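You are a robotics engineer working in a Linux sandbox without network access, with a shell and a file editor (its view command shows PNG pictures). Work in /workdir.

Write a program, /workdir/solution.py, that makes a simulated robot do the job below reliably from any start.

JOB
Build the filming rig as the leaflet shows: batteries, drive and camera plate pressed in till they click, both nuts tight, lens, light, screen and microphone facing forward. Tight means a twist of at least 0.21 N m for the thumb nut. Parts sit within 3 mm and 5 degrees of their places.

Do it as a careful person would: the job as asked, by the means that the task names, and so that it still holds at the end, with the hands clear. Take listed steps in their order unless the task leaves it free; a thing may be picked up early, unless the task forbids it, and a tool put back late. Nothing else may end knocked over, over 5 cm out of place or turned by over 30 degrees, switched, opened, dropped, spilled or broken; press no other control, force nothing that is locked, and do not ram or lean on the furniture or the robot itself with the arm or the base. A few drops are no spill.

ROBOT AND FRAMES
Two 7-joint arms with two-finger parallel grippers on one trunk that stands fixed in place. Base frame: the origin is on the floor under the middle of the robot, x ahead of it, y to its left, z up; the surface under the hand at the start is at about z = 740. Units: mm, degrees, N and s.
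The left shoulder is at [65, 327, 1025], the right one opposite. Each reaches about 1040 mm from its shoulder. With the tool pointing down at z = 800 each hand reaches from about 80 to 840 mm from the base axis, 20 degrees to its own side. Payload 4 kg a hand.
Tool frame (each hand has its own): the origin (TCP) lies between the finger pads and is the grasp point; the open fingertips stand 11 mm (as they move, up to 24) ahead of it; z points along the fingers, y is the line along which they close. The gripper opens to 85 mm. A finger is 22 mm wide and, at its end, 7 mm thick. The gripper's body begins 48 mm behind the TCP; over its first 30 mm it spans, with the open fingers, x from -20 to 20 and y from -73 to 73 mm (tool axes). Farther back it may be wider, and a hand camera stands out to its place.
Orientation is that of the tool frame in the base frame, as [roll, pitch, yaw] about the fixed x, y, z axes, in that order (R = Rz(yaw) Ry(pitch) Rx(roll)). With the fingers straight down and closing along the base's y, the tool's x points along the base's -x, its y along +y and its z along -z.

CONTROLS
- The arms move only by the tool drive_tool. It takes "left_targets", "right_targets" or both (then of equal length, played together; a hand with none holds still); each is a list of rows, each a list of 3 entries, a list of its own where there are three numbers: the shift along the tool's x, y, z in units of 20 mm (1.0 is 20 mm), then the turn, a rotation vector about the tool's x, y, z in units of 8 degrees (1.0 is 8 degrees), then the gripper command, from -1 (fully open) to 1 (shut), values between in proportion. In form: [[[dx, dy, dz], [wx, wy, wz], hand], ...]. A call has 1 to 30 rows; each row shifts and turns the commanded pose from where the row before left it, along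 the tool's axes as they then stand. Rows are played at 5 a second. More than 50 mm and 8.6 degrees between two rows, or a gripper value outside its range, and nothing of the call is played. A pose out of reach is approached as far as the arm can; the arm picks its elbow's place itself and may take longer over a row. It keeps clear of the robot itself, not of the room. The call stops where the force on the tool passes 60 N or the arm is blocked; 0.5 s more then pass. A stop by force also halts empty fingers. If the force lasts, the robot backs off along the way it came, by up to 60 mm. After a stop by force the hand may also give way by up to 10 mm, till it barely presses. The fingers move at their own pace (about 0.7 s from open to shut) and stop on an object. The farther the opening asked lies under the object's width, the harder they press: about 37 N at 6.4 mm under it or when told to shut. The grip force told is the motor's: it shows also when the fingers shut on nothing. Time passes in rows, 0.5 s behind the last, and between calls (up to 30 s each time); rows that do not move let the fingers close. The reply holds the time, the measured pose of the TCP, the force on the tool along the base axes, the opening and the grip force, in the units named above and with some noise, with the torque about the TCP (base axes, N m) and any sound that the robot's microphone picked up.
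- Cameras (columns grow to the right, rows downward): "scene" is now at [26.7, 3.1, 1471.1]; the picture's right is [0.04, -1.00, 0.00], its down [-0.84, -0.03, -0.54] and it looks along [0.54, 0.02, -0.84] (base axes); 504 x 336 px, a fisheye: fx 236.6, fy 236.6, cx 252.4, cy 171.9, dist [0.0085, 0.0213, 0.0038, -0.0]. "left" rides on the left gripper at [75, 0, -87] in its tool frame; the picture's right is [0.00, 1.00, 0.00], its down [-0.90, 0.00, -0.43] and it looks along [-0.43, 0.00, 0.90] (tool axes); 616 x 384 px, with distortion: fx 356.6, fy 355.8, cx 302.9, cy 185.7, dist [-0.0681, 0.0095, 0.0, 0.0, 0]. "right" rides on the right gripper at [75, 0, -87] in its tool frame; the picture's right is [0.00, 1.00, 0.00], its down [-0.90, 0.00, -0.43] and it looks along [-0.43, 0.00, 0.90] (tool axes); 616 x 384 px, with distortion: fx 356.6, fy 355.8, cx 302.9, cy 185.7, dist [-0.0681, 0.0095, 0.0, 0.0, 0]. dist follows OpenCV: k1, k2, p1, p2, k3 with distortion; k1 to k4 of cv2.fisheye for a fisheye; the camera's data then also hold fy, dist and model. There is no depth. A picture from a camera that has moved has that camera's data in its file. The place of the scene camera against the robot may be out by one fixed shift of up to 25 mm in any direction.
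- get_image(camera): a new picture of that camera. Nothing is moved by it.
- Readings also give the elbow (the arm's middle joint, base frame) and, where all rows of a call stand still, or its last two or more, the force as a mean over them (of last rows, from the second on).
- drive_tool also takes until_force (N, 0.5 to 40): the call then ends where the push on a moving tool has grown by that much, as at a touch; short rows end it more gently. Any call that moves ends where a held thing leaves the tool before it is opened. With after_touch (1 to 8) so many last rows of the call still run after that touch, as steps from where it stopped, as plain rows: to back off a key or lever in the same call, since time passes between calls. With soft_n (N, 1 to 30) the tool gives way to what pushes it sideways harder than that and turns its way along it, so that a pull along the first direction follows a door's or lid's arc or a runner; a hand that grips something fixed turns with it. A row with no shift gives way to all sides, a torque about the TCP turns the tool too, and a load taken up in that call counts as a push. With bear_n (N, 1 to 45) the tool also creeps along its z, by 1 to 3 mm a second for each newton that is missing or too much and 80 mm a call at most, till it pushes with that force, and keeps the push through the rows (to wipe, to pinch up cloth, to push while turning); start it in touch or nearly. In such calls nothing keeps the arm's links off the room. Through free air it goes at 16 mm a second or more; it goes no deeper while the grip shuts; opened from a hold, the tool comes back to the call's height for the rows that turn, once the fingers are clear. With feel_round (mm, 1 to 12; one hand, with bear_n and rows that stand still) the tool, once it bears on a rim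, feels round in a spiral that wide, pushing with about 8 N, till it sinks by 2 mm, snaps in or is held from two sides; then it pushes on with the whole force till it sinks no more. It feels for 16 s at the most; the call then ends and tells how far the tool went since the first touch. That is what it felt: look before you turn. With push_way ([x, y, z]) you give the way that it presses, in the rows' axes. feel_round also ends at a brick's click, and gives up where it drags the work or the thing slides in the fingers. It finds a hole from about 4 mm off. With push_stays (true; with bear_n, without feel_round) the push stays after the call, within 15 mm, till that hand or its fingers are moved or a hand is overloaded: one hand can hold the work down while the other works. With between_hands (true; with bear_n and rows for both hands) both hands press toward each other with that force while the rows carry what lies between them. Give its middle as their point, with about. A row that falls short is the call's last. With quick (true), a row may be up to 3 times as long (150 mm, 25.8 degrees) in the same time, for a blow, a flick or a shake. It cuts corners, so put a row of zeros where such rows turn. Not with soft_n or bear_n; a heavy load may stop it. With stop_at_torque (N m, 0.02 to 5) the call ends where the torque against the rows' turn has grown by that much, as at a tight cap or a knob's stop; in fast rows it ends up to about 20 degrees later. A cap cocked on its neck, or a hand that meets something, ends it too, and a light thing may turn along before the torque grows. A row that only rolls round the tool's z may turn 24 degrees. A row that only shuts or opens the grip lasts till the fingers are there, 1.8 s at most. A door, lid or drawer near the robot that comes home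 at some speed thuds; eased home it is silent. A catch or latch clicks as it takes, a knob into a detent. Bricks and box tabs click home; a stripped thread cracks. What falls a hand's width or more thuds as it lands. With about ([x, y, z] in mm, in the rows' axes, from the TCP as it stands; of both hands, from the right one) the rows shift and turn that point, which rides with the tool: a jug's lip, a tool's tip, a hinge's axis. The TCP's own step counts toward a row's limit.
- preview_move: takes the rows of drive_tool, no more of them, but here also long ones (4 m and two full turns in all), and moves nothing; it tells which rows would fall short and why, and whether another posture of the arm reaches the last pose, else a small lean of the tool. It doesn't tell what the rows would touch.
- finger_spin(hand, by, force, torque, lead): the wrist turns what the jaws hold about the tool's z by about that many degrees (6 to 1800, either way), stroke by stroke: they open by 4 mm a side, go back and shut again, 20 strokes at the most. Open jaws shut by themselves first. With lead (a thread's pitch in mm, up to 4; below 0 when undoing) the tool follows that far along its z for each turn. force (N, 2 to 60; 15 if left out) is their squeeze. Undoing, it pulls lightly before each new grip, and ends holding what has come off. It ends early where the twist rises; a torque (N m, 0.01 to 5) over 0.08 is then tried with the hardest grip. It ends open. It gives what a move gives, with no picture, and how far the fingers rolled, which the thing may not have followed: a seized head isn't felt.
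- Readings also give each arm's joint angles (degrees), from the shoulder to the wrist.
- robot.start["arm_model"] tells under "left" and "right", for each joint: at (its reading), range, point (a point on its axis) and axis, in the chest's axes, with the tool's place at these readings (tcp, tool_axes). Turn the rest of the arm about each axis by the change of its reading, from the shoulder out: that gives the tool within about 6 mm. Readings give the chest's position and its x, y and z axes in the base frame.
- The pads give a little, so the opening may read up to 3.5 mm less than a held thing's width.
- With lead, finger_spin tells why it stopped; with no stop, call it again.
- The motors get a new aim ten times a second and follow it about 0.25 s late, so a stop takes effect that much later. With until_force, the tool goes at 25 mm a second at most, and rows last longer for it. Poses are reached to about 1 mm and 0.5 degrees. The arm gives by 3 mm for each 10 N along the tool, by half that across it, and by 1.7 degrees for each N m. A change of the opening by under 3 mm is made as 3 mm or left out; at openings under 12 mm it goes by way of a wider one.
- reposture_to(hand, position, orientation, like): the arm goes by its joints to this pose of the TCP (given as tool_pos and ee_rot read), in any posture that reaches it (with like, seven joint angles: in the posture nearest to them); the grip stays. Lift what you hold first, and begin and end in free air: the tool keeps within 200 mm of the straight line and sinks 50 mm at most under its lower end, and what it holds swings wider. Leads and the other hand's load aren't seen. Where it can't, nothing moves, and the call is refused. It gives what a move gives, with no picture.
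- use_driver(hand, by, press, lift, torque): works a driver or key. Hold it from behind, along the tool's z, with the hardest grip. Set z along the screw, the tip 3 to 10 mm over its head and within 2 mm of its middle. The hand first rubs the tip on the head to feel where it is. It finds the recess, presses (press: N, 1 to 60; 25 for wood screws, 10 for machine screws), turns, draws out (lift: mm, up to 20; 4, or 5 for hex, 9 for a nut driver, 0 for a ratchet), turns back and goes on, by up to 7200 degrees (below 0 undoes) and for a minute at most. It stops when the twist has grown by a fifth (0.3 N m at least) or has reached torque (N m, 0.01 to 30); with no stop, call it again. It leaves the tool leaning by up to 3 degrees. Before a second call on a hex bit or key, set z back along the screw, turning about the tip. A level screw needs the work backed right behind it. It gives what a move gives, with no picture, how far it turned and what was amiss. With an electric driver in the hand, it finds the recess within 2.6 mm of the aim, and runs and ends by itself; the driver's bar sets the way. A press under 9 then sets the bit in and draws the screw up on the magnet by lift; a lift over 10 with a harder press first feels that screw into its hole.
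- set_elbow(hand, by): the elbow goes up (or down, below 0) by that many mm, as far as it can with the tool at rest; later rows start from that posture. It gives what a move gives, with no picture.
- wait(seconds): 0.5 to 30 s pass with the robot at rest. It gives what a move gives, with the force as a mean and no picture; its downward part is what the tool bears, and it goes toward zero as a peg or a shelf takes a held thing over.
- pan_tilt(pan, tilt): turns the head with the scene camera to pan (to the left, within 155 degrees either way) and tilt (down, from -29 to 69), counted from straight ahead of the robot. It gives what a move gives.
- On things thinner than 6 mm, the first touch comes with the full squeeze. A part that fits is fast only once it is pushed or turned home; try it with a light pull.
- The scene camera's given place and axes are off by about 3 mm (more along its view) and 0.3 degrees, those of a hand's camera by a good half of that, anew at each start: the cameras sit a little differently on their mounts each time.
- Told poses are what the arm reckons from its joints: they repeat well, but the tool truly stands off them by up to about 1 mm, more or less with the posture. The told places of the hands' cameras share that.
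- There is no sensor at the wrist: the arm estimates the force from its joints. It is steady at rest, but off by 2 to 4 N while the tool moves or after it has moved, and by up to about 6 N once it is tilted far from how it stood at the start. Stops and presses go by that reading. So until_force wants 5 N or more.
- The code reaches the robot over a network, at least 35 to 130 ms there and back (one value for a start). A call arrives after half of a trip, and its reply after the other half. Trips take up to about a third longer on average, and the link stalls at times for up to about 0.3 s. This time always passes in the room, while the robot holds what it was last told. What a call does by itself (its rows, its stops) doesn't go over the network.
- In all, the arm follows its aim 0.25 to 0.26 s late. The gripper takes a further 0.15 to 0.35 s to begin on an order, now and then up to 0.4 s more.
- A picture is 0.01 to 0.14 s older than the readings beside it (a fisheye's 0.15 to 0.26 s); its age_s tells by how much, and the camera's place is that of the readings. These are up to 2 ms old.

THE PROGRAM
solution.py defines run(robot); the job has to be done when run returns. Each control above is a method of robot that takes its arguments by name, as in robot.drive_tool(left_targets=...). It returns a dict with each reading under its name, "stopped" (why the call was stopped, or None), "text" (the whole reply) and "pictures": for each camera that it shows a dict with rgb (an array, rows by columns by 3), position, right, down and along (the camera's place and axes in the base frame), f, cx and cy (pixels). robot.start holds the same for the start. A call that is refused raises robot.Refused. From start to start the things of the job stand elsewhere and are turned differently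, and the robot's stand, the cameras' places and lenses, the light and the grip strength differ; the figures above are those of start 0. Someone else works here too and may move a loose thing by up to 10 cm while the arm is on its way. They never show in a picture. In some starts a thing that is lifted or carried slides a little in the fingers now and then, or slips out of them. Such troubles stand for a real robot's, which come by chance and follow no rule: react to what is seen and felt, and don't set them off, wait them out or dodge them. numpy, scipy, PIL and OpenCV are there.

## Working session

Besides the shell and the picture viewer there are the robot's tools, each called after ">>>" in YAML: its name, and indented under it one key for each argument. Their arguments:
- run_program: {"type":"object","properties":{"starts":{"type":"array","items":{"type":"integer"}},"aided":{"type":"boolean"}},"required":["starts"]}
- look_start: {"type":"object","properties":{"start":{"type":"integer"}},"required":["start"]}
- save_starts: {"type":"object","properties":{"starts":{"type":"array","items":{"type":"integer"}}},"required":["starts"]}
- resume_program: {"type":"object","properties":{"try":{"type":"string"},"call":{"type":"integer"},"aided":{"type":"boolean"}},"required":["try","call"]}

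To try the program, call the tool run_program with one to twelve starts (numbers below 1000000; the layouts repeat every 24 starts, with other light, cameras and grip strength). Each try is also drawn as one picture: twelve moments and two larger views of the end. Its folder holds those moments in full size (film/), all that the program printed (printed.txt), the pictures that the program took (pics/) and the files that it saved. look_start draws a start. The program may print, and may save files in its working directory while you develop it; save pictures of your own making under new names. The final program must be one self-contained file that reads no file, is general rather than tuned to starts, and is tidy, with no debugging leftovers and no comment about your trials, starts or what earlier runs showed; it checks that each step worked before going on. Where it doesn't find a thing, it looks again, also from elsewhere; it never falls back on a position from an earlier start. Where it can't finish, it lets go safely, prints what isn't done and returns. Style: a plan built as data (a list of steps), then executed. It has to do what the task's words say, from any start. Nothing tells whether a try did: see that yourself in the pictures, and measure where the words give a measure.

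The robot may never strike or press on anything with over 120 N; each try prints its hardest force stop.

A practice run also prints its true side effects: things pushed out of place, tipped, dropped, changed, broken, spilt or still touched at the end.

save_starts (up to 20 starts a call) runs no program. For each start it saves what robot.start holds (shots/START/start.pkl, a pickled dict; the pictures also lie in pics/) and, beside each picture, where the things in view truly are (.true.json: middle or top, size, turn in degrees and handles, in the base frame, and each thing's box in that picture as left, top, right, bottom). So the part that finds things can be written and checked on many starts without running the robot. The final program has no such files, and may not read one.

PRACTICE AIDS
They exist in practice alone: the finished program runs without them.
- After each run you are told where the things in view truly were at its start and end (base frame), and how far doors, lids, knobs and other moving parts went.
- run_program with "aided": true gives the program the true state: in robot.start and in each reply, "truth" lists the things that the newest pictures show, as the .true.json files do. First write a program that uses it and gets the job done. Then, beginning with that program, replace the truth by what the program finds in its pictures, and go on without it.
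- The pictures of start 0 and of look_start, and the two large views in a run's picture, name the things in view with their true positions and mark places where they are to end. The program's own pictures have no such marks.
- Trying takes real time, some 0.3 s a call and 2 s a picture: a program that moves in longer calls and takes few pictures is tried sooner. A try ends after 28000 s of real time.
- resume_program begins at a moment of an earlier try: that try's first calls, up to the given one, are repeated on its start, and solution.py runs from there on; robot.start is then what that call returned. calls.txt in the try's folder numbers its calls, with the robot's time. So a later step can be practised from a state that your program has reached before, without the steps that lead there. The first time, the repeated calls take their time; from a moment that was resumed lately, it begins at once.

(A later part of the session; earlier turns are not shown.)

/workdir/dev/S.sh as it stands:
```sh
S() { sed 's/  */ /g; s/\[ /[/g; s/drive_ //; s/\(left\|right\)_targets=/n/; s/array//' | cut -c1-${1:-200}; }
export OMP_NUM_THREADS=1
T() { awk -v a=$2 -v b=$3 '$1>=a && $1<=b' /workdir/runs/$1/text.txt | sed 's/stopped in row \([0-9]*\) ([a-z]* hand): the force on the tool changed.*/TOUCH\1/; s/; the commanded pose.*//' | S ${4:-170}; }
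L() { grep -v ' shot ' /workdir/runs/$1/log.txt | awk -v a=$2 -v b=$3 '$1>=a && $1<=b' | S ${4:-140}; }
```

```bash
cd /workdir; cat src/h_handle.py src/g_plan.py
```

```text
# ---------------------------------------------------------------------------- handling

SURVEY_Z = TABLE_Z + 355
HELD_FIRM = (0.7, 0.4, 0.7, 0.4, 0.7, 0.4)
HELD_SLIDING = (30, 0.4, 30, 0.4, 30, 0.4)
SETTLED = (1.5, 1.5, 1.0, 1.0, 1.0, 2.0)
FINE, SHARP = (2, 1, 0.5), (2.5, 1.2, 0.6, 0.3)


class Handler:
    """Looks, carries and sets down, with one arm over the bench at a time."""

    def __init__(self, robot):
        self.arms = {hand: Arm(robot, hand) for hand in SIDES}
        self.arm = self.arms['left']
        self.bench = Bench()
        self.surveys, self.calibrated = 0, False

    def way_up(self, tool):
        """Poses that lead from a tool pose to where hand and load swing clear of all parts."""
        arm = self.arm
        top = max([BOARD_Z + 140] + [apply(pose, shape.corners)[:, 2].max() for shape, pose in self.bench.bodies()])
        tips = apply(inverse(arm.load.grasp.tool), arm.load.kind.shape.corners) if arm.load else np.zeros((1, 3))
        length = max(norm(tips + WRIST_TO_TCP * Z).max(), WRIST_TO_TCP + 25)
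        rise = max(top + 45 + length - apply(tool, -WRIST_TO_TCP * Z)[2], 0)
        return [within_reach(arm.hand, shift(z=min(rise / 2, 90)) @ tool), eased(arm.hand, shift(z=rise) @ tool)]

    def in_lane(self, tool):
        """The pose drawn back from whatever stands behind the board."""
        behind = apply(inverse(self.bench.board), tool[:3, 3])[0] - self.bench.half[0]
        return shift(-max(behind + 130, 0)) @ tool if tool[2, 3] < SURVEY_Z - 10 else tool

    def asides(self, tool, distance=70):
        """Two poses high over a tool pose, the handier first, from which the camera sees it at a slant."""
        top = self.way_up(tool)[-1]
        across = distance * unit(top[:3, 1] * [1, 1, 0])
        sides = [within_reach(self.arm.hand, shift(*(side * across)) @ top) for side in (-1, 1)]
        return sorted(sides, key=lambda pose: 2 * pose[0, 3] + norm(to_wrist(self.arm.hand, pose)))

    def look_over(self, part, tool):
        """Views of a part at a tool pose: upright ones if the tool leans far, and one of a panel or its back."""
        poses, views, outward = self.asides(tool)[:1], [], heading(tool[:3, 3] - shoulder(self.arm.hand))
        if angle_between(tool[:3, 2], -Z) > 20:
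            poses = self.asides(placed(tool[:3, 3], pointing_down(outward)))
        if part.kind.panel:
            yaw = outward + wrap(2 * (heading(part.pose[:, 1]) + 90 - outward)) / 2
            poses.insert(0, self.asides(placed(tool[:3, 3], pointing_down(yaw)), 125)[0])
        for pose in poses:
            self.fly_over(pose)
            views.append(self.look())
        return views

    def climb(self):
        way = self.way_up(self.arm.aim)
        if self.bench.board is not None and not close_to(self.arm.aim, self.in_lane(way[-1]), 8, 1):
            self.arm.move(*way, self.in_lane(way[-1]))

    def park(self):
        if not close_to(self.arm.aim, self.arm.parking, 20, 10):
            self.climb()
            self.arm.swing_to(self.arm.parking)

    def use(self, hand):
        if hand != self.arm.hand:
            self.park()
            self.arm = self.arms[hand]
        return self.arm

    def fly_over(self, tool):
        """Brings the hand to the clear pose over a tool pose."""
        top = self.way_up(tool)[-1]
        if not close_to(self.way_up(self.arm.aim)[-1], top, 90, 25):
            self.climb()
            self.arm.swing_to(self.in_lane(top), tool)
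        if not close_to(self.arm.aim, top, 2, 1):
            self.arm.move(*self.way_up(self.arm.aim), top)

    def come_down(self, tool):
        self.arm.move(*reversed(self.way_up(tool)), tool)

    def look(self):
        view, part = self.arm.look(), self.arm.load
        if part:
            if not self.arm.holds(part.grasp.width):
                raise Setback(f'the {part.kind.name} slipped out of the fingers')
            part.pose = view.tool @ inverse(part.grasp.tool)
            view.blockers.append(part.body)
        return view

    def load_is_steady(self, view):
        """Renews the grasp from how the load now looks in the fingers; tells whether it has hardly slid."""
        part, grasp, bare = self.arm.load, self.arm.load.grasp, copy.copy(view)
        bare.blockers, pads = view.blockers[:1], view.tool @ shift(z=10)
        move, support = fit([bare], [(grasp.appearance, part.pose)], (), HELD_FIRM, SHARP[2:], pads)
        results = [(1.05 * support, move)]
        for x, z, pitch in itertools.product((0, -5, 5), (0, -5, 5, 11, 19), (0, -9, 9, -20, 20, -35, 35)):
            guess = pads @ shift(x, 0, z) @ turn(pitch * Y) @ inverse(pads)
            move, support = fit([bare], [(grasp.appearance, guess @ part.pose)], (), HELD_SLIDING, SHARP, pads)
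            move = move @ guess
            way, angle = apply(move, pads[:3, 3]) - pads[:3, 3], norm(turn_of(move))
            oddness = (angle / 30) ** 2 + (norm(way[:2]) / 20) ** 2 + (way[2] / (18 if way[2] > 0 else 50)) ** 2
            results.append((support * (1 - min(oddness, 0.3)), move))
        _, move = highest(results)
        steady, part.pose = close_to(move @ part.pose, part.pose, 3, 2), move @ part.pose
        part.grasp = replace(grasp, tool=inverse(part.pose) @ view.tool)
        return steady

    def survey(self):
        """Photographs the whole bench with both hands, from other places each time, and finds all parts."""
        bench, views = self.bench, {}
        for hand in SIDES:
            self.use(hand)
            self.park()
        for hand in SIDES:
            self.use(hand)
            views[hand] = [self.look()]
        if bench.board is None:
            bench.find_board(sum(views.values(), []))
        depth, spread = ((110, 0), (135, 50), (70, -50))[self.surveys % 3]
        self.surveys += 1
        for hand, side in SIDES.items():
            arm = self.use(hand)
            spots = [(-depth, 450), (-depth, 270), (-depth, 90), (depth, 90), (depth, 270), (depth, 450)]
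            for x, y in spots:
                spot = apply(bench.board, [x - 30, side * (y + spread), SURVEY_Z - BOARD_Z])
                arm.swing_to(within_reach(hand, placed(spot, pointing_down(0, 25))))
                views[hand].append(self.look())
        bench.find_board(sum(views.values(), []))
        bench.find_rig(sum(views.values(), []))
        if not self.calibrated:
            for hand in reversed(SIDES):
                self.calibrate_camera(hand, views[hand])
            self.calibrated = True
            bench.move_rig(bench.fit_rig(best_views(sum(views.values(), []), bench.base.pose[:3, 3], 6))[1])
        bench.take_stock(sum(views.values(), []))

    def calibrate_camera(self, hand, views):
        """Adds three views of the base to a hand's views, and finds from all how its camera sits."""
        arm, spot = self.use(hand), self.bench.base.pose[:3, 3] + [-20, 40 * SIDES[hand], 190]
        for yaw in (-120, 0, 120):
            arm.swing_to(within_reach(hand, placed(spot, pointing_down(heading(spot - shoulder(hand)) + yaw))))
            views.append(self.look())
        arm.mount = calibrate(views, *self.bench.base.body)

    def take(self, transfer):
        """Looks at a part once more from close by; if it lies as planned, grips it and lifts it."""
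        arm, part, grasp, tool = self.use(transfer.hand), transfer.part, transfer.grasp, transfer.pick.tool
        upward = unit(Z - tool[2, 1] * tool[:3, 1])
        hover = within_reach(arm.hand, shift(*(65 * upward)) @ tool)
        self.climb()
        arm.set_opening(max(transfer.pick.opening, 40))
        views = self.look_over(part, hover)
        self.fly_over(hover)
        self.come_down(hover)
        views.append(self.look())
        score, pose = self.bench.refine(views, part, part.pose)
        pose = part.kind.nearest(pose, part.pose)
        if score < (PLAUSIBLE if close_to(pose, part.pose, 9, 15) else CONVINCING):
            raise Setback(f'the {part.kind.name} is not where it was')
        planned, part.pose = part.pose, self.bench.faced(views, part, pose)
        if not close_to(part.pose, planned, 5, 6):
            return
        tool = part.pose @ inverse(planned) @ tool
        arm.set_opening(transfer.pick.opening)
        arm.aim = hover
        arm.line(within_reach(arm.hand, shift(*(50 * upward)) @ tool), shift(*(30 * upward)) @ tool, tool,
                 stride=5, until_force=TOUCH + 1)
        if not close_to(arm.pose, tool, 4, 2):
            raise Setback(f'the fingers met something beside the {part.kind.name}')
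        arm.set_opening(0)
        if not arm.holds(grasp.width):
            raise Setback(f'the fingers did not close on the {part.kind.name}')
        view, error, shape = arm.look(), inverse(tool) @ arm.pose, part.kind.shape
        pose = view.tool @ inverse(grasp.tool @ shift(*(error[:3, 3] * [1, 0, 1])) @ turn(turn_of(error) * Y))
        pose = fit([view], [(shape, pose)], (), HELD_FIRM, FINE, view.tool)[0] @ pose
        arm.load, part.grasp = part, replace(grasp, tool=inverse(pose) @ view.tool, appearance=as_seen(view, shape, pose))
        if not arm.line(shift(z=20) @ arm.aim, stride=5, until_force=20):
            self.let_go()
            raise Setback(f'the {part.kind.name} did not come up in the fingers')

    def let_go(self):
        """Opens the fingers a little; a load is taken to stay where it is."""
        arm, part = self.arm, self.arm.load
        if part:
            part.pose = arm.pose @ inverse(part.grasp.tool) if arm.holds(part.grasp.width) else None
            part.grasp = arm.load = None
        arm.set_opening(max(arm.width + PLACE_PLAY[0], 15))

    def set_down(self, target=None):
        """Sets the load down at a target or on a free spot, letting go a little early if the fingers need it."""
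        arm, part = self.arm, self.arm.load
        planner, heights = Planner(self.bench, part), (0, 1.5, 5, 12)
        target = target or planner.stopover()
        target = Target([shift(z=height) @ pose for height in heights for pose in target.poses],
                        [cost + 20 * height for height in heights for cost in target.costs])
        for _ in range(4):
            tool = planner.reach(arm.hand, target, part.grasp).tool
            if tool is None:
                break
            self.fly_over(tool)
            if self.load_is_steady(self.look()):
                self.come_down(shift(z=target.rise) @ tool)
                arm.line(shift(z=-6) @ tool, stride=3, until_force=TOUCH - 1)
                self.let_go()
                return
        raise Setback(f'there is no way to set the {part.kind.name} down')

    def recover(self):
        """Frees the hand after a setback, keeping a load that it still holds."""
        arm = self.arm
        arm.line(arm.aim)
        if not arm.holds(arm.load.grasp.width) if arm.load else arm.opening == 0:
            self.let_go()
        self.climb()


# ---------------------------------------------------------------------- grasp planning

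STEEPEST_LEAN = 95.0
PICK_PLAY, PLACE_PLAY = (16, 9), (9,)


@dataclass
class Reach:
    """A tool pose at which the fingers open or shut, and how wide they may open there."""
    cost: float = np.inf
    tool: np.ndarray = None
    opening: float = None


@dataclass
class Target:
    """Poses, each with a cost, at any of which a part may be.

    The tool comes straight down from rise above, leans no more than lean, and is then to roll clockwise by roll.
    """
    poses: list
    costs: list
    rise: float = 30.0
    lean: float = STEEPEST_LEAN
    plays: tuple = PLACE_PLAY
    roll: float = 0.0


@dataclass
class Transfer:
    """A way to take a part such that the same hand can put it at a target."""
    cost: float = np.inf
    part: Part = None
    hand: str = None
    grasp: Grasp = None
    pick: Reach = None


def cheapest(options):
    return min(options, key=lambda option: option.cost)


class Planner:
    """Chooses the hand, the grasp and the tool poses for moving one part."""

    def __init__(self, bench, part):
        self.bench, self.part, self.kind = bench, part, part.kind
        self.obstacles = np.vstack([bench.stands, *(apply(pose, shape.points) for shape, pose in bench.bodies(part))])

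    def crowding(self, tool, width, opening):
        """What it costs that the hand comes near things at a tool pose and on the way up from it."""
        shut, spread = hand_shape(round(width)), hand_shape(round(opening))
        corners = apply(tool, np.vstack([*shut.hulls[:2], *spread.hulls]))
        floor = self.bench.headroom(corners, 4)
        if floor < 0.3 or corners[:, 0].min() < 110:
            return np.inf
        near = self.obstacles[np.all((self.obstacles > corners.min(axis=0) - 12)
                                     & (self.obstacles < corners.max(axis=0) + 12), axis=1)]
        gap = min(shape.distance(apply(inverse(tool), near - height * Z)).min(initial=12)
                  for shape, height in ((shut, 0), (spread, 0), (spread, 30), (spread, 70)))
        if gap < 0.5:
            return np.inf
        behind_board = apply(inverse(self.bench.board), corners[corners[:, 2] < 1080])[:, 0].max() - self.bench.half[0]
        return 40 * np.exp(-gap / 2.5) + 15 * np.exp(-floor) + (max(behind_board, 0) / 9) ** 2

    def candidates(self, target, grasp):
        """The (cost, tool pose) pairs that bring the part to a target, the most upright first."""
        tools = (np.array(target.poses)[:, None] @ self.kind.equivalents @ grasp.tool).reshape(-1, 4, 4)
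        leans = np.degrees(np.arccos(np.clip(-tools[:, 2, 2], -1, 1)))
        costs = np.repeat(target.costs, len(self.kind.equivalents)) + leans ** 2 / 60 + leans / 4
        costs += 60 * np.maximum(-tools[:, 2, 0] - 0.2, 0)
        return [(costs[k], tools[k]) for k in np.argsort(costs) if leans[k] < target.lean]

    def reach(self, hand, target, grasp, limit=np.inf):
        """The cheapest way, under a limit, for a hand to have the part at a target in this grasp."""
        best = Reach(limit)
        for cost, tool in self.candidates(target, grasp):
            if cost >= best.cost:
                break
            cost += max(strain(hand, tool), strain(hand, shift(z=target.rise) @ tool))
            cost += target.roll and max(target.roll - spare_roll(hand, posture(hand, tool)), 0) / 5
            for rank, play in enumerate(target.plays):
                if cost + 12 * rank < best.cost:
                    opening = min(max(grasp.width + play, 15), WIDE_OPEN)
                    total = cost + 12 * rank + self.crowding(tool, grasp.width, opening)
                    best = cheapest([best, Reach(total, tool, opening)])
        return best if best.tool is not None else Reach()

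    def transfer(self, start, target, grasps=None):
        """The cheapest way to take the part at one pose and put it at a target."""
        source, best, promising = Target([start], [0], plays=PICK_PLAY), Transfer(), []
        for grasp in grasps or self.kind.grasps:
            picks = self.candidates(source, grasp)
            places = picks and self.candidates(target, grasp)
            if places:
                promising.append((grasp.cost + picks[0][0] + places[0][0], grasp))
        for least, grasp in sorted(promising, key=lambda pair: pair[0]):
            if least >= best.cost:
                break
            for hand in SIDES:
                pick = self.reach(hand, source, grasp, best.cost - grasp.cost)
                if pick.tool is not None:
                    place = self.reach(hand, target, grasp, best.cost - grasp.cost - pick.cost)
                    best = cheapest([best, Transfer(grasp.cost + pick.cost + place.cost, self.part, hand, grasp, pick)])
        return best

    def free_spots(self):
        """A few (cost, place) pairs on the board that have room and that both hands reach, if they can."""
        bench, room = self.bench, norm((self.kind.shape.high - self.kind.shape.low)[:2]) / 2
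        grid = itertools.product(spaced(bench.half[0] - 35, 25), spaced(bench.half[1] - 35, 25), [0])
        rated, spots = [], []
        for spot in apply(bench.board, list(grid)):
            clear = min(norm(self.obstacles[:, :2] - spot[:2]).min(), 15 - bench.off_board(spot)) - min(room, 60)
            easier, harder = sorted(strain(hand, shift(*(spot + 90 * Z)) @ pointing_down(0)) for hand in SIDES)
            rated.append((min(easier, 80) + min(harder, 10) + 30 * np.exp(-clear / 20), spot))
        for cost, spot in sorted(rated, key=lambda pair: pair[0]):
            if len(spots) < 6 and all(norm(spot - other) > 70 for _, other in spots):
                spots.append((cost, spot))
        return spots

    def has_room(self, pose):
        shape = self.kind.shape
        near = self.obstacles[norm(self.obstacles - apply(pose, shape.middle)) < shape.radius + 70]
        gap = min(shape.distance(apply(inverse(pose), near - height * Z)).min(initial=9) for height in (0, 20, 40, 60))
        return gap > 6 and self.bench.off_board(apply(pose, shape.corners)).max() < 0

    def stopover(self, seat=None):
        """Where to set the part down, each pose with what it would cost to take it from there to a seat."""
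        kind, poses, costs = self.kind, [], []
        if kind is FILTER:
            poses, costs = [self.part.first_pose], [0]
        grasps = [grasp for grasp in kind.grasps
                  if seat and any(self.reach(hand, seat, grasp).cost < np.inf for hand in SIDES)]
        firm = [rest for rest in kind.rests[kind is FILTER:] if np.abs(rest[2, :3]).max() > 0.998
                or np.max((rest @ kind.equivalents)[:, 2, :3] @ self.part.pose[2, :3]) > 0.99]
        for (cost, spot), rest, yaw in itertools.product(self.free_spots(), firm, range(0, 360, 45)):
            lying = turn(yaw * Z) @ rest @ shift(*-kind.shape.middle)
            pose = shift(*(spot - apply(lying, kind.shape.corners)[:, 2].min() * Z)) @ lying
            if self.has_room(pose) and not any(close_to(kind.nearest(pose, other), other, 1, 1) for other in poses[-8:]):
                onward = self.transfer(pose, seat, grasps).cost if grasps else np.inf
                poses.append(pose)
                costs.append(cost + min(onward, 250 + 3 * kind.tilt(pose) + random.uniform(0, 60)))
        if not poses:
            raise Setback(f'there is no room to set the {kind.name} down')
        return Target(poses, costs)
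```

```bash
cd /workdir; cat src/f_motion.py src/e_find.py
```

```text
# ------------------------------------------------------------------------------ motion

UPPER_ARM, FOREARM, WRIST_TO_TCP = 420.8, 314.4, 309.5
SIDES = {'left': 1, 'right': -1}
WIDE_OPEN = 85.0
TOUCH = 7.0


def shoulder(hand):
    return np.array([60.0, 330.0 * SIDES[hand], 1025.0])


def to_wrist(hand, tool):
    return tool[:3, 3] - WRIST_TO_TCP * tool[:3, 2] - shoulder(hand)


def posture(hand, tool):
    """The joint angles that reach a tool pose with the elbow at its highest."""
    wrist = to_wrist(hand, tool)
    stretch, bearing, side = norm(wrist), heading(wrist), SIDES[hand]
    cosines = [(UPPER_ARM ** 2 + stretch ** 2 - FOREARM ** 2) / (2 * UPPER_ARM * stretch),
               (stretch ** 2 - UPPER_ARM ** 2 - FOREARM ** 2) / (2 * UPPER_ARM * FOREARM)]
    rise, bend = np.degrees(np.arccos(np.clip(cosines, -1, 1)))
    pitch = np.degrees(np.arccos(wrist[2] / stretch)) - rise
    rest = turn(-(pitch + bend) * Y) @ turn(-bearing * Z) @ tool
    twist, nod, roll = heading(rest[:, 2]), np.degrees(np.arccos(np.clip(rest[2, 2], -1, 1))), -heading(rest[2])
    return np.array([-side * bearing, pitch, 0.0, bend, side * twist, nod, side * roll])


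def strain(hand, tool):
    """How awkward a tool pose is for the arm; infinite where it is out of reach."""
    joints, stretch = posture(hand, tool), norm(to_wrist(hand, tool))
    spare = np.array([(stretch - 250) / 3, (728 - stretch) / 2, 72 - joints[0], 120 + joints[0], 120 - abs(joints[4]),
                      113 - joints[5], joints[5] - 4, 165 - abs(joints[6])])
    return np.inf if spare.min() < 0 else 30 * np.sum(np.exp(-spare / 7))


def spare_roll(hand, joints):
    """How far the wrist can still roll clockwise."""
    return 155 - SIDES[hand] * joints[6]


def within_reach(hand, tool):
    """The tool pose, moved level toward the shoulder as far as it has to be."""
    wrist = to_wrist(hand, tool)
    outward = wrist * [1, 1, 0]
    excess = norm(outward) - np.sqrt(max(715 ** 2 - wrist[2] ** 2, 0))
    return shift(*(-max(excess, 0) * unit(outward))) @ tool


def eased(hand, tool):
    """The tool pose brought within reach, and turned upright about the wrist as far as it has to be."""
    tool = within_reach(hand, tool)
    wrist, righting = apply(tool, -WRIST_TO_TCP * Z), np.append(0 * Z, swing(tool[:3, 2], -Z))
    poses = (nudge(share * righting, wrist) @ tool for share in np.linspace(0, 1, 9))
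    return next((pose for pose in poses if strain(hand, pose) < np.inf), tool)


class Arm:
    """One arm with its gripper, its camera and its load. aim is the pose that the rows have commanded."""

    def __init__(self, robot, hand):
        self.robot, self.hand, self.reply = robot, hand, robot.start
        self.aim, self.opening = self.pose, min(self.width, WIDE_OPEN)
        self.load, self.clicked = None, False
        picture, camera = robot.start['pictures'][hand], np.eye(4)
        camera[:3] = np.column_stack([picture[key] for key in ('right', 'down', 'along', 'position')])
        self.mount = inverse(self.pose) @ placed(camera[:3, 3], turn(turn_of(camera)))
        self.parking = shift(380, 520 * SIDES[hand], 1200) @ pointing_down(90 * SIDES[hand])

    def reading(self, name):
        return np.array(self.reply[f'{self.hand}_{name}'], float)

    @property
    def pose(self):
        pose = shift(*self.reading('tool_pos'))
        pose[:3, :3] = Rotation.from_euler('xyz', self.reading('ee_rot'), degrees=True).as_matrix()
        return pose

    @property
    def width(self):
        return float(self.reading('grip_width'))

    def holds(self, width):
        return max(1.5, width - 4.5) < self.width < width + 3

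    def command(self, control, **arguments):
        """Calls one of the robot's controls; tells whether it ran without a stop."""
        try:
            self.reply = getattr(self.robot, control)(**arguments)
        except self.robot.Refused as refusal:
            raise Setback(f'{control} was refused: {refusal}') from refusal
        self.aim = self.pose
        self.clicked |= bool(re.search('heard:.*(snap|click)', self.reply['text']))
        return not self.reply['stopped']

    def row(self, move=np.eye(4)):
        return [(move[:3, 3] / 20).tolist(), (turn_of(move) / 8).tolist(), 1 - 2 * self.opening / WIDE_OPEN]

    def play(self, rows, **options):
        return all(self.command('drive_tool', **{f'{self.hand}_targets': rows[first:first + 30]}, **options)
                   for first in range(0, len(rows), 30))

    def line(self, *goals, stride=40.0, **options):
        """Moves straight through poses, by stride mm a row; tells whether nothing stopped it."""
        poses = [self.aim]
        for goal in goals:
            start = poses[-1]
            way, twist = goal[:3, 3] - start[:3, 3], turn_of(inverse(start) @ goal)
            count = int(max(norm(way) / stride, norm(twist) / min(stride, 8))) + 1
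            poses += [shift(*(k / count * way)) @ start @ turn(k / count * twist) for k in range(1, count + 1)]
        arrived = self.play([self.row(inverse(a) @ b) for a, b in zip(poses, poses[1:])], **options)
        if arrived:
            self.aim = goals[-1]
        return arrived

    def move(self, *goals, **options):
        """Like line, where nothing should be in the way. It makes up for what an earlier push left over."""
        for _ in range(2):
            if not self.line(*goals, **options):
                raise Setback(self.reply['stopped'])
            if close_to(self.pose, self.aim, 4, 3):
                return
            self.aim, goals = self.pose, goals[-1:]
        if not close_to(self.pose, goals[-1], 15, 5):
            raise Setback(f'the {self.hand} arm fell short')

    def settle(self, goal):
        """Moves to a near pose and takes out what the joints' friction leaves over."""
        self.move(goal)
        for _ in range(2):
            if not close_to(self.pose, goal, 0.6, 0.3):
                miss = inverse(self.pose) @ goal
                self.move(self.aim @ shift(*(0.6 * miss[:3, 3])) @ turn(0.8 * turn_of(miss)))
                self.aim = goal

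    def swing_to(self, goal, bound_for=None):
        """Moves through free air by the joints, ending with the elbow up and the wrist ready for a later pose."""
        inward = -unit(to_wrist(self.hand, goal) * [1, 1, 0])
        for short in (0, 50, 120):
            stage = eased(self.hand, shift(*(short * inward)) @ goal) if short else goal
            joints = posture(self.hand, stage)
            joints[6] = posture(self.hand, stage if bound_for is None else bound_for)[6]
            orientation = Rotation.from_matrix(stage[:3, :3]).as_euler('xyz', degrees=True)
            try:
                arrived = self.command('reposture_to', hand=self.hand, position=stage[:3, 3].tolist(),
                                       orientation=orientation.tolist(), like=joints.tolist())
            except Setback:
                continue
            if not arrived:
                raise Setback(self.reply['stopped'])
            self.aim = stage
            if short:
                self.move(goal)
            return
        raise Setback(f'the {self.hand} arm finds no way')

    def bear_down(self, force, **options):
        self.play([self.row()] * 4, bear_n=force, push_way=(-self.aim[2, :3]).tolist(), **options)

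    def spin(self, degrees, torque, lead):
        """Turns a nut in strokes. Returns how far the fingers rolled, and whether the twist rose to torque."""
        self.command('finger_spin', hand=self.hand, by=degrees, force=20, torque=torque, lead=lead)
        self.opening, stop = self.width, self.reply['stopped'] or ''
        if stop and 'twist' not in stop:
            raise Setback(stop)
        return self.reply['fingers rolled'], 'rose to the torque' in stop

    def set_opening(self, opening):
        self.opening = float(np.clip(opening, 0, WIDE_OPEN))
        self.play([self.row()] * 2)

    def look(self):
        self.line(self.aim)
        picture = self.robot.get_image(camera=self.hand)['pictures'][self.hand]
        return View(picture, self.pose, self.width, self.mount)


# ----------------------------------------------------------------------------- finding

TABLE_Z = 740.0
BOARD_Z = TABLE_Z + 8
VOXEL = 4.0
PLAUSIBLE, CONVINCING = 0.2, 0.36


def best_views(views, point, count=5):
    showing = [view for view in views if view.project(point)[1]]
    return sorted(showing, key=lambda view: norm(view.eye - point) + 200 * ~view.unhidden(point[None], [])[0])[:count]


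def colour_hull(views, tint, known, origin, cells):
    """For each voxel, how surely all views show the tint there, the known parts aside."""
    total = np.zeros((cells[2], cells[0], cells[1], 2), np.float32)
    for view in views:
        explained = view.cover(known)
        if tint == 'cell':
            explained &= (view.colours['green'] < 128) | view.cover([k for k in known if k[0] is BATTERY.shape])
        usable = ~(explained | view.cover(view.blockers))
        image = np.float32(np.dstack([usable * view.colours[tint] / 255, usable]))
        for level, layer in enumerate(view.layers(image, origin, cells, VOXEL)):
            total[level] += layer
    return np.ascontiguousarray(((total[..., 0] / np.maximum(total[..., 1], 1.5)) ** 2).transpose(1, 2, 0))


@lru_cache(maxsize=None)
def templates(kind):
    """For each way of lying and each heading: the turn, and voxels in and around the part."""
    shape, chance = kind.shape, np.random.default_rng(0)
    skin, normals = (a[shape.skin_colours != 'metal'] for a in (shape.skin, shape.skin_normals))
    inner, outer = skin - min(2, shape.solids[0].half.min()) * normals, skin + 7 * normals
    turns, probes, drops = [], [], []
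    for rest in kind.rests:
        beside = ~(shape.hides(outer, 1e4 * rest[2, :3]) | shape.hides(outer, -1e4 * rest[2, :3]))
        above = normals @ rest[2, :3] > 0.5
        share = (shape.distance(outer) > 4) * (0.8 * beside / beside.sum() + 0.2 * above / above.sum())
        pairs = np.stack([chance.choice(inner, 90), chance.choice(outer, 90, p=share / share.sum())], axis=1) - shape.middle
        upright = abs(rest[2, 2]) > 0.99
        sweep = 0 if upright and kind.round_about is Z else 90 if upright and kind.reversible else 180
        for angle in spaced(sweep, min(15, np.degrees(7 / shape.radius))):
            turns.append(turn(angle * Z) @ rest)
            probes.append(np.round(apply(turns[-1], pairs) / VOXEL).astype(int))
            drops.append(-apply(rest, shape.corners - shape.middle)[:, 2].min())
    return turns, probes, drops


def proposals(views, kind, known, low, high, count):
    """The upright and the lying poses between two corners at which the part best fills its colour hull."""
    margin = kind.shape.radius + 12
    origin = np.array([low[0] - margin, low[1] - margin, TABLE_Z - 12])
    cells = [int(n) for n in np.ceil((high + margin * np.array([1, 1, 2]) - origin) / VOXEL)]
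    hull = colour_hull(views, kind.shape.tint, known, origin, cells)
    strides, border = np.array(hull.strides) // hull.itemsize, int(margin / VOXEL)
    likely = ndimage.maximum_filter(hull.max(axis=2), 3) > 0.45
    pace = 1 if kind.shape.radius < 60 else 2
    columns = (pace * np.argwhere(likely[border:-border:pace, border:-border:pace]) + border) @ strides[:2]
    found = []
    for turned, probes, drop in zip(*templates(kind)):
        levels = np.round((np.arange(low[2], high[2] + 1, 2 * VOXEL) + drop - origin[2]) / VOXEL).astype(int)
        spots, offsets = (columns[:, None] + levels).ravel(), probes @ strides
        for used, kept in ((14, 600), (40, 80), (90, 12)):
            values = hull.ravel().take(spots[:, None, None] + offsets[:used], mode='clip').mean(axis=1)
            scores = values[:, 0] - 0.8 * values[:, 1]
            order = np.argsort(-scores)[:kept]
            spots, scores = spots[order], scores[order]
        found += [(score, spot, turned) for score, spot in zip(scores, spots)]
    chosen = {True: [], False: []}
    for _, spot, turned in sorted(found, key=lambda item: -item[0]):
        middle, group = origin + VOXEL * np.array(np.unravel_index(spot, hull.shape)), chosen[turned[2, 2] > 0.999]
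        if len(group) < count:
            near = [pose for pose in group if norm(apply(pose, kind.shape.middle) - middle) < 0.8 * kind.shape.radius]
            if len(near) < 3 and all(np.sum(pose[:3, :3] * turned[:3, :3]) < 2.8 for pose in near):
                group.append(shift(*middle) @ turned @ shift(*-kind.shape.middle))
    return chosen[True] + chosen[False]


def levelled(kind, pose):
    """The nearest pose in which the part stands exactly as it does in the rig."""
    if kind.round_about is Y:
        flat = turn((heading(pose[:3, 1]) - 90) * Z)
    else:
        pose = max((pose @ same for same in kind.symmetries), key=lambda p: p[2, 2])
        flat = turn(swing(pose[:3, 2], Z)) @ pose
    return placed(apply(pose, kind.shape.middle), flat) @ shift(*-kind.shape.middle)


class Bench:
    """What is known of the work place: the green board, its wooden stands and the parts."""

    def __init__(self, board=None, half=None):
        self.parts = [Part(kind, in_rig=kind is BASE) for kind in KIT]
        self.base = self.parts[0]
        self.board, self.half, self.stands = board, half, None

    def bodies(self, *left_out):
        return [part.body for part in self.parts if part.pose is not None and not part.grasp and part not in left_out]

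    def off_board(self, points):
        """How far the points lie outside the board's outline; negative over the board."""
        return np.max(np.abs(apply(inverse(self.board), points)[..., :2]) - self.half, axis=-1)

    def headroom(self, points, doubt):
        """How far the lowest point is above the table or the board, taken as larger by doubt."""
        return np.min(points[:, 2] - np.where(self.off_board(points) < doubt, BOARD_Z, TABLE_Z))

    def find_board(self, views):
        origin = np.array([100.0, -900.0, BOARD_Z])
        green = colour_hull(views, 'board', [], origin, (250, 450, 1))[..., 0] > 0.3
        green = ndimage.binary_opening(green, iterations=2)
        labels, count = ndimage.label(ndimage.binary_dilation(green, iterations=5))
        if not count:
            raise Setback('the board is not in view')
        cells = np.argwhere(green & (labels == np.bincount(labels[green]).argmax()))
        middle, size, angle = cv2.minAreaRect(np.float32(origin[:2] + VOXEL * cells))
        quarters = round(angle / 90)
        self.board = shift(*middle, BOARD_Z) @ turn((angle - 90 * quarters) * Z)
        self.half = np.roll(size, quarters) / 2 + VOXEL

    def find_stands(self, views):
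        origin = self.board[:3, 3] + [*-(self.half + 40), VOXEL]
        cells = (*np.int32((2 * self.half + 80) / VOXEL), 4)
        points = origin + VOXEL * np.argwhere(colour_hull(views, 'wood', self.bodies(), origin, cells) > 0.3)
        self.stands = points[self.off_board(points) < -12]

    def judge(self, views, part, pose):
        """Fits a loose part near a pose, standing or not. Returns a score from 0 to 1 and the pose."""
        kind, shape, others = part.kind, part.kind.shape, self.bodies(part)
        views = best_views(views, apply(pose, shape.solids[0].middle))
        results = [scored(views, shape, pose, others)]
        free = results[0][1]
        guess = min(free, pose, key=lambda p: kind.tilt(p) > 15)
        if kind.tilt(guess) <= 15:
            guess = levelled(kind, guess)
            if kind is BASE or np.ptp(shape.corners @ (kind.nearest(free, guess) - guess)[2, :3]) < 5.5:
                results = [] if kind is BASE else [scored(views, shape, guess, others, freedom=UPRIGHT)]
            height = self.headroom(apply(guess, shape.corners), -3)
            score, guess = scored(views, shape, shift(z=-height * (abs(height) < 8)) @ guess, others, freedom=STANDING)
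            results.append((1.15 * score, guess))
        score, pose = highest(results)
        above_ground = ramp(self.headroom(apply(pose, shape.corners), -8), -14, -3)
        return score * above_ground * (1.0 if kind.tilt(pose) < 35 else 0.85), pose

    def refine(self, views, part, pose):
        """Like judge, but also tries the part shifted lengthwise, where repeated edges can mislead a fit."""
        best, size = self.judge(views, part, pose), part.kind.shape.high - part.kind.shape.low
        steps = np.outer((0, -0.045, 0.045, -0.08, 0.08), size * (size == size.max()))
        return highest([best] + [self.judge(views, part, best[1] @ shift(*step)) for step in steps])

    def faced(self, views, part, pose):
        """The pose, turned round if the part's screen or lamp is rather seen on the other side."""
        if not part.kind.panel:
            return pose
        return max(pose, pose @ part.kind.turned(180 * Z),
                   key=lambda way: sum(panel_vote(view, part.kind, way, self.bodies(part)) for view in views))

    def seek(self, views, part, top):
        """The best (score, pose) for a part anywhere on or near the board, its foot no higher than top."""
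        kind, reach = part.kind, self.half + 110
        alike = ('plain', 'cell') if kind.shape.tint in ('plain', 'cell') else (kind.shape.tint,)
        known = [body for body in self.bodies(part) if body[0].tint in alike]
        low, high = np.append(self.board[:2, 3] - reach, TABLE_Z), np.append(self.board[:2, 3] + reach, top)

        def credit(result):
            return result[0] * (1 - 0.25 * ramp(self.off_board(apply(result[1], kind.shape.middle)), 10, 80))

        results = sorted((self.judge(views, part, pose) for pose in proposals(views, kind, known, low, high, 6)), key=credit)
        results = [self.refine(views, part, pose) for score, pose in results[-4:] if score > 0.5 * results[-1][0]]
        if not results:
            return 0.0, None
        best = max(results, key=credit)
        return max([best] + [self.refine(views, part, best[1] @ flip) for flip in kind.flips], key=credit)

    def take_stock(self, views):
        """Confirms the loose parts where they were, and seeks those that are not clearly there."""
        loose = [part for part in self.parts if not part.in_rig and not part.grasp]
        for part in [part for part in loose if part.pose is not None]:
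            score, pose = self.judge(views, part, part.pose)
            part.pose = pose if score > CONVINCING else None
        for part in [part for part in loose if part.pose is None]:
            score, pose = self.seek(views, part, BOARD_Z + 16)
            if score < CONVINCING and part.first_pose is not None:
                score, pose = highest([(score, pose), self.seek(views, part, BOARD_Z + 150)])
            if score > PLAUSIBLE:
                part.pose = self.faced(views, part, pose)
                part.first_pose = part.pose if part.first_pose is None else part.first_pose
        self.find_stands(views)

    @property
    def rig(self):
        return [part for part in self.parts if part.in_rig]

    def move_rig(self, move):
        for part in self.rig:
            part.pose = move @ part.pose

    def fit_rig(self, views, guess=np.eye(4)):
        """Fits the rig as a whole. Returns how well its edges agree, and how far it has moved."""
        bodies = [(part.kind.shape, guess @ part.pose) for part in self.rig]
        move, support = fit(views, bodies, self.bodies(*self.rig), LEVEL)
        return support, move @ guess

    def find_rig(self, views):
        _, pose = Bench(self.board, self.half).seek(views, Part(BASE), BOARD_Z)
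        if self.base.pose is None:
            self.base.pose = pose
        if self.base.pose is None:
            raise Setback('the base is not in view')
        guesses = [self.base.pose] + ([] if pose is None else [pose, pose @ turn(180 * Z)])
        support, move = highest(self.fit_rig(best_views(views, guess[:3, 3]), guess @ inverse(self.base.pose))
                                for guess in guesses)
        if support < PLAUSIBLE:
            raise Setback('the base is not in view')
        self.move_rig(move)
```

```bash
cd /workdir; . dev/S.sh; for s in 53 54 56 60 63 64 65 67; do echo == $s; grep 'DROP\|PRINT\|FAILED\|SPYERR\|END' runs/015_start$s/log.txt | sed 's/PRINT [^:]*://' | S 100; done
```

```text
== 53
115 249s DROP drive
118 257s dropped
211 400s stopped in row 4 (left hand): the held thing left the tool; the commanded pose is now the m
319 576s DROP camera
322 581s dropped
383 679s stopped in row 4 (left hand): the held thing left the tool; the commanded pose is now the m
477 830s DROP wooden grip
480 837s dropped
624 1128s stopped in row 4 (right hand): the held thing left the tool; the commanded pose is now the
881 1820s DROP cradle
884 1826s dropped
982 1981s DROP filter
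985 1985s dropped
1084 2175s DROP microphone
1087 2181s dropped
1166 2311s END 2838 cpu 224
== 54
118 258s DROP drive
121 264s dropped
250 513s DROP camera plate
253 517s dropped
307 602s the camera plate is not where it was
404 754s DROP camera
407 760s dropped
500 910s the camera stands proud
574 1022s DROP wooden grip
577 1028s dropped
759 1317s stopped in row 7 (left hand): the held thing left the tool; the commanded pose is now the 
900 1803s DROP light
903 1809s dropped
1069 2057s the cradle lies where it cannot be gripped
1112 2146s the cradle lies where it cannot be gripped
1155 2241s the cradle lies where it cannot be gripped
1198 2326s the cradle lies where it cannot be gripped
1241 2416s the cradle lies where it cannot be gripped
1284 2510s the cradle lies where it cannot be gripped
1327 2595s the cradle lies where it cannot be gripped
1327 2595s FAILED stand the cradle in its shoe Setback('the cradle lies where it cannot be gripped')
1344 2650s DROP filter
1347 2656s dropped
1407 2762s stopped in row 6 (left hand): the held thing left the tool; the commanded pose is now the
1469 2882s stopped (left hand): the held thing left the tool; the commanded pose is now the measured
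1545 3018s the filter is not where it was
1632 3168s the filter is not seen in its place
1711 3303s END 3641 cpu 531
== 56
121 275s DROP drive
124 281s dropped
228 468s DROP camera plate
231 473s dropped
287 577s the fingers met something beside the camera plate
394 754s DROP camera
397 759s dropped
712 1536s DROP receiver
715 1542s dropped
759 1601s the receiver lies where it cannot be gripped
814 1720s the receiver is not where it was
858 1783s the receiver lies where it cannot be gripped
927 1953s the fingers did not close on the receiver
990 2089s FAILED stand the receiver in its shoe Setback('the receiver could not be brought to its se
1007 2121s DROP cradle
1010 2126s dropped
1104 2286s DROP filter
1107 2292s dropped
1212 2495s DROP microphone
1215 2500s dropped
1295 2633s END 3330 cpu 546
== 60
115 254s DROP drive
118 258s dropped
245 502s DROP camera plate
248 508s dropped
595 1300s DROP receiver
598 1306s dropped
751 1592s DROP cradle
754 1596s dropped
846 1732s DROP filter
849 1738s dropped
962 1911s DROP microphone
965 1917s dropped
1045 2032s END 2616 cpu 233
== 63
152 299s DROP camera plate
155 305s dropped
438 973s it turns too hard, or the strokes slip, at about 0.73 N m
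517 1099s DROP light
520 1106s dropped
564 1161s the light lies where it cannot be gripped
624 1297s the light is not where it was
707 1441s the light is not where it was
765 1551s the light is not where it was
826 1671s FAILED stand the light in its shoe Setback('the light could not be brought to its seat')
889 1758s DROP cradle
892 1763s dropped
972 1885s END 2449 cpu 316
== 64
114 250s DROP drive
117 255s dropped
213 410s DROP camera plate
216 414s dropped
354 622s DROP wooden grip
357 630s dropped
533 964s DROP thumb nut
536 970s dropped
702 1514s the receiver is not where it was
778 1664s the receiver is not where it was
841 1795s the receiver is not where it was
896 1906s the receiver is not where it was
959 2009s DROP receiver
962 2013s dropped
1037 2155s FAILED stand the receiver in its shoe Setback('the receiver could not be brought to its s
1087 2232s DROP filter
1090 2238s dropped
1192 2437s DROP microphone
1195 2443s dropped
1270 2568s the microphone is not seen in its place
1344 2692s the microphone is not seen in its place
1423 2824s END 3352 cpu 511
== 65
80 200s DROP battery
83 204s dropped
145 316s stopped in row 5 (left hand): the held thing left the tool; the commanded pose is now the m
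242 485s DROP drive
245 489s dropped
419 806s DROP camera
422 812s dropped
514 967s DROP wooden grip
517 973s dropped
776 1720s DROP light
779 1726s dropped
913 1958s DROP receiver
916 1964s dropped
964 2068s the right arm finds no way
1137 2406s DROP cradle
1140 2412s dropped
1184 2482s no cradle is in sight
1227 2562s no cradle is in sight
1270 2637s no cradle is in sight
1313 2715s no cradle is in sight
1356 2796s no cradle is in sight
1399 2871s no cradle is in sight
1399 2871s FAILED stand the cradle in its shoe Setback('no cradle is in sight')
1416 2908s DROP filter
1419 2914s dropped
1478 3029s the fingers did not close on the filter
1566 3194s END 3592 cpu 451
== 67
197 356s DROP camera
200 362s dropped
522 1177s DROP receiver
525 1181s dropped
626 1343s DROP cradle
629 1350s dropped
729 1492s DROP filter
732 1496s dropped
827 1640s DROP microphone
830 1646s dropped
909 1750s END 2265 cpu 161
```

```bash
cd /workdir; . dev/S.sh; ls runs/015_start53; grep -n 'finger' runs/015_start53/text.txt | S 260 | head -24; tail -30 runs/015_start53/printed.txt | cut -c1-300
```

```text
calls.txt
end.pkl
film
film.png
log.txt
pics
printed.txt
shots.pk
solution.py
text.txt
553:735 1331.4 screw_down>spin l finger by=360 force=20 torque=0.32 lead=1.25 [516.1 73.2 901.3] [179.4 -0.2 177.9] F [-1.7 -2.1 0.7] w 42.1 Tz -0.24 [3 46 -49 81 36 69 125] fingers rolled: 360.0 83
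556:739 1393.7 screw_down>spin l finger by=900 force=20 torque=0.32 lead=1.25 [516. 72.7 903.2] [179.4 0.4 137.6] F [-1.2 -1.1 1.6] w 42.1 Tz -0.1 [1 47 -54 82 40 70 162] fingers rolled: 760.0 109
560:744 1456.0 screw_down>spin l finger by=900 force=20 torque=0.32 lead=1.25 [516.7 72.8 900.7] [-179.4 -0.1 137.6] F [-1.8 0.2 1.9] w 42.1 Tz -0.09 [1 48 -54 81 39 70 163] fingers rolled: 720.0 106
563:748 1481.5 screw_down>spin l finger by=720 force=20 torque=0.32 lead=1.25 [515.9 72.8 899.6] [-179.8 -0.1 -125. ] F [-2.2 -2.8 0.3] w 42.1 Tz -0.12 [11 40 -30 82 21 63 79] the twist at the wrist rose to the torque asked for fingers rolled: 71.0 39
568:754 1496.8 screw_down>spin l finger by=720 force=20 torque=0.32 lead=1.25 [516.2 73. 899.7] [-179.9 -0.1 -127.8] F [-3.8 -0.3 1. ] w 42.1 Tz -0.07 [11 40 -31 82 21 63 81] the twist at the wrist rose to the torque asked for fingers rolled: 2.0 21
584:770 1525.9 screw_down>spin l finger by=180 force=20 torque=0.45 lead=1.25 [515.5 72.2 898.8] [-179.9 -0.1 -132.4] F [-5.4 -1.9 0.8] w 42.4 Tz -0.1 [11 40 -32 82 22 63 85] the twist at the wrist rose to the torque asked for fingers rolled: 1.0 26
585:771 1556.6 screw_down>spin l finger by=180 force=20 torque=0.6 lead=1.25 [516.3 72.8 899.2] [-179.9 -0.3 -83.6] F [-2.9 -2.8 0.5] w 42.9 Tz -0.02 [17 38 -19 82 13 61 43] the twist at the wrist rose to the torque asked for fingers rolled: 106.0 48
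586:772 1585.3 screw_down>spin l finger by=180 force=20 torque=0.8 lead=1.25 [516.3 71.8 899.6] [-179.7 -0.5 -81.7] F [-3. -2.3 0.4] w 43.7 Tz -0.04 [18 37 -19 83 13 60 42] fingers rolled: 180.0 45
587:773 1614.2 screw_down>spin l finger by=180 force=20 torque=1.1 lead=1.25 [516.3 72.1 899.8] [-179.7 -0.6 -81.3] F [-1.7 -1.2 0.1] w 43.7 Tz -0.08 [17 37 -19 83 13 60 41] fingers rolled: 180.0 45
588:774 1633.7 screw_down>spin l finger by=180 force=20 torque=1.6 lead=1.25 [516.3 72.3 900.4] [-179.8 -0.2 -81.2] F [-2.4 -2.5 0.5] w 43.7 Tz -0.19 [18 37 -19 82 13 61 41] fingers rolled: 180.0 30
```

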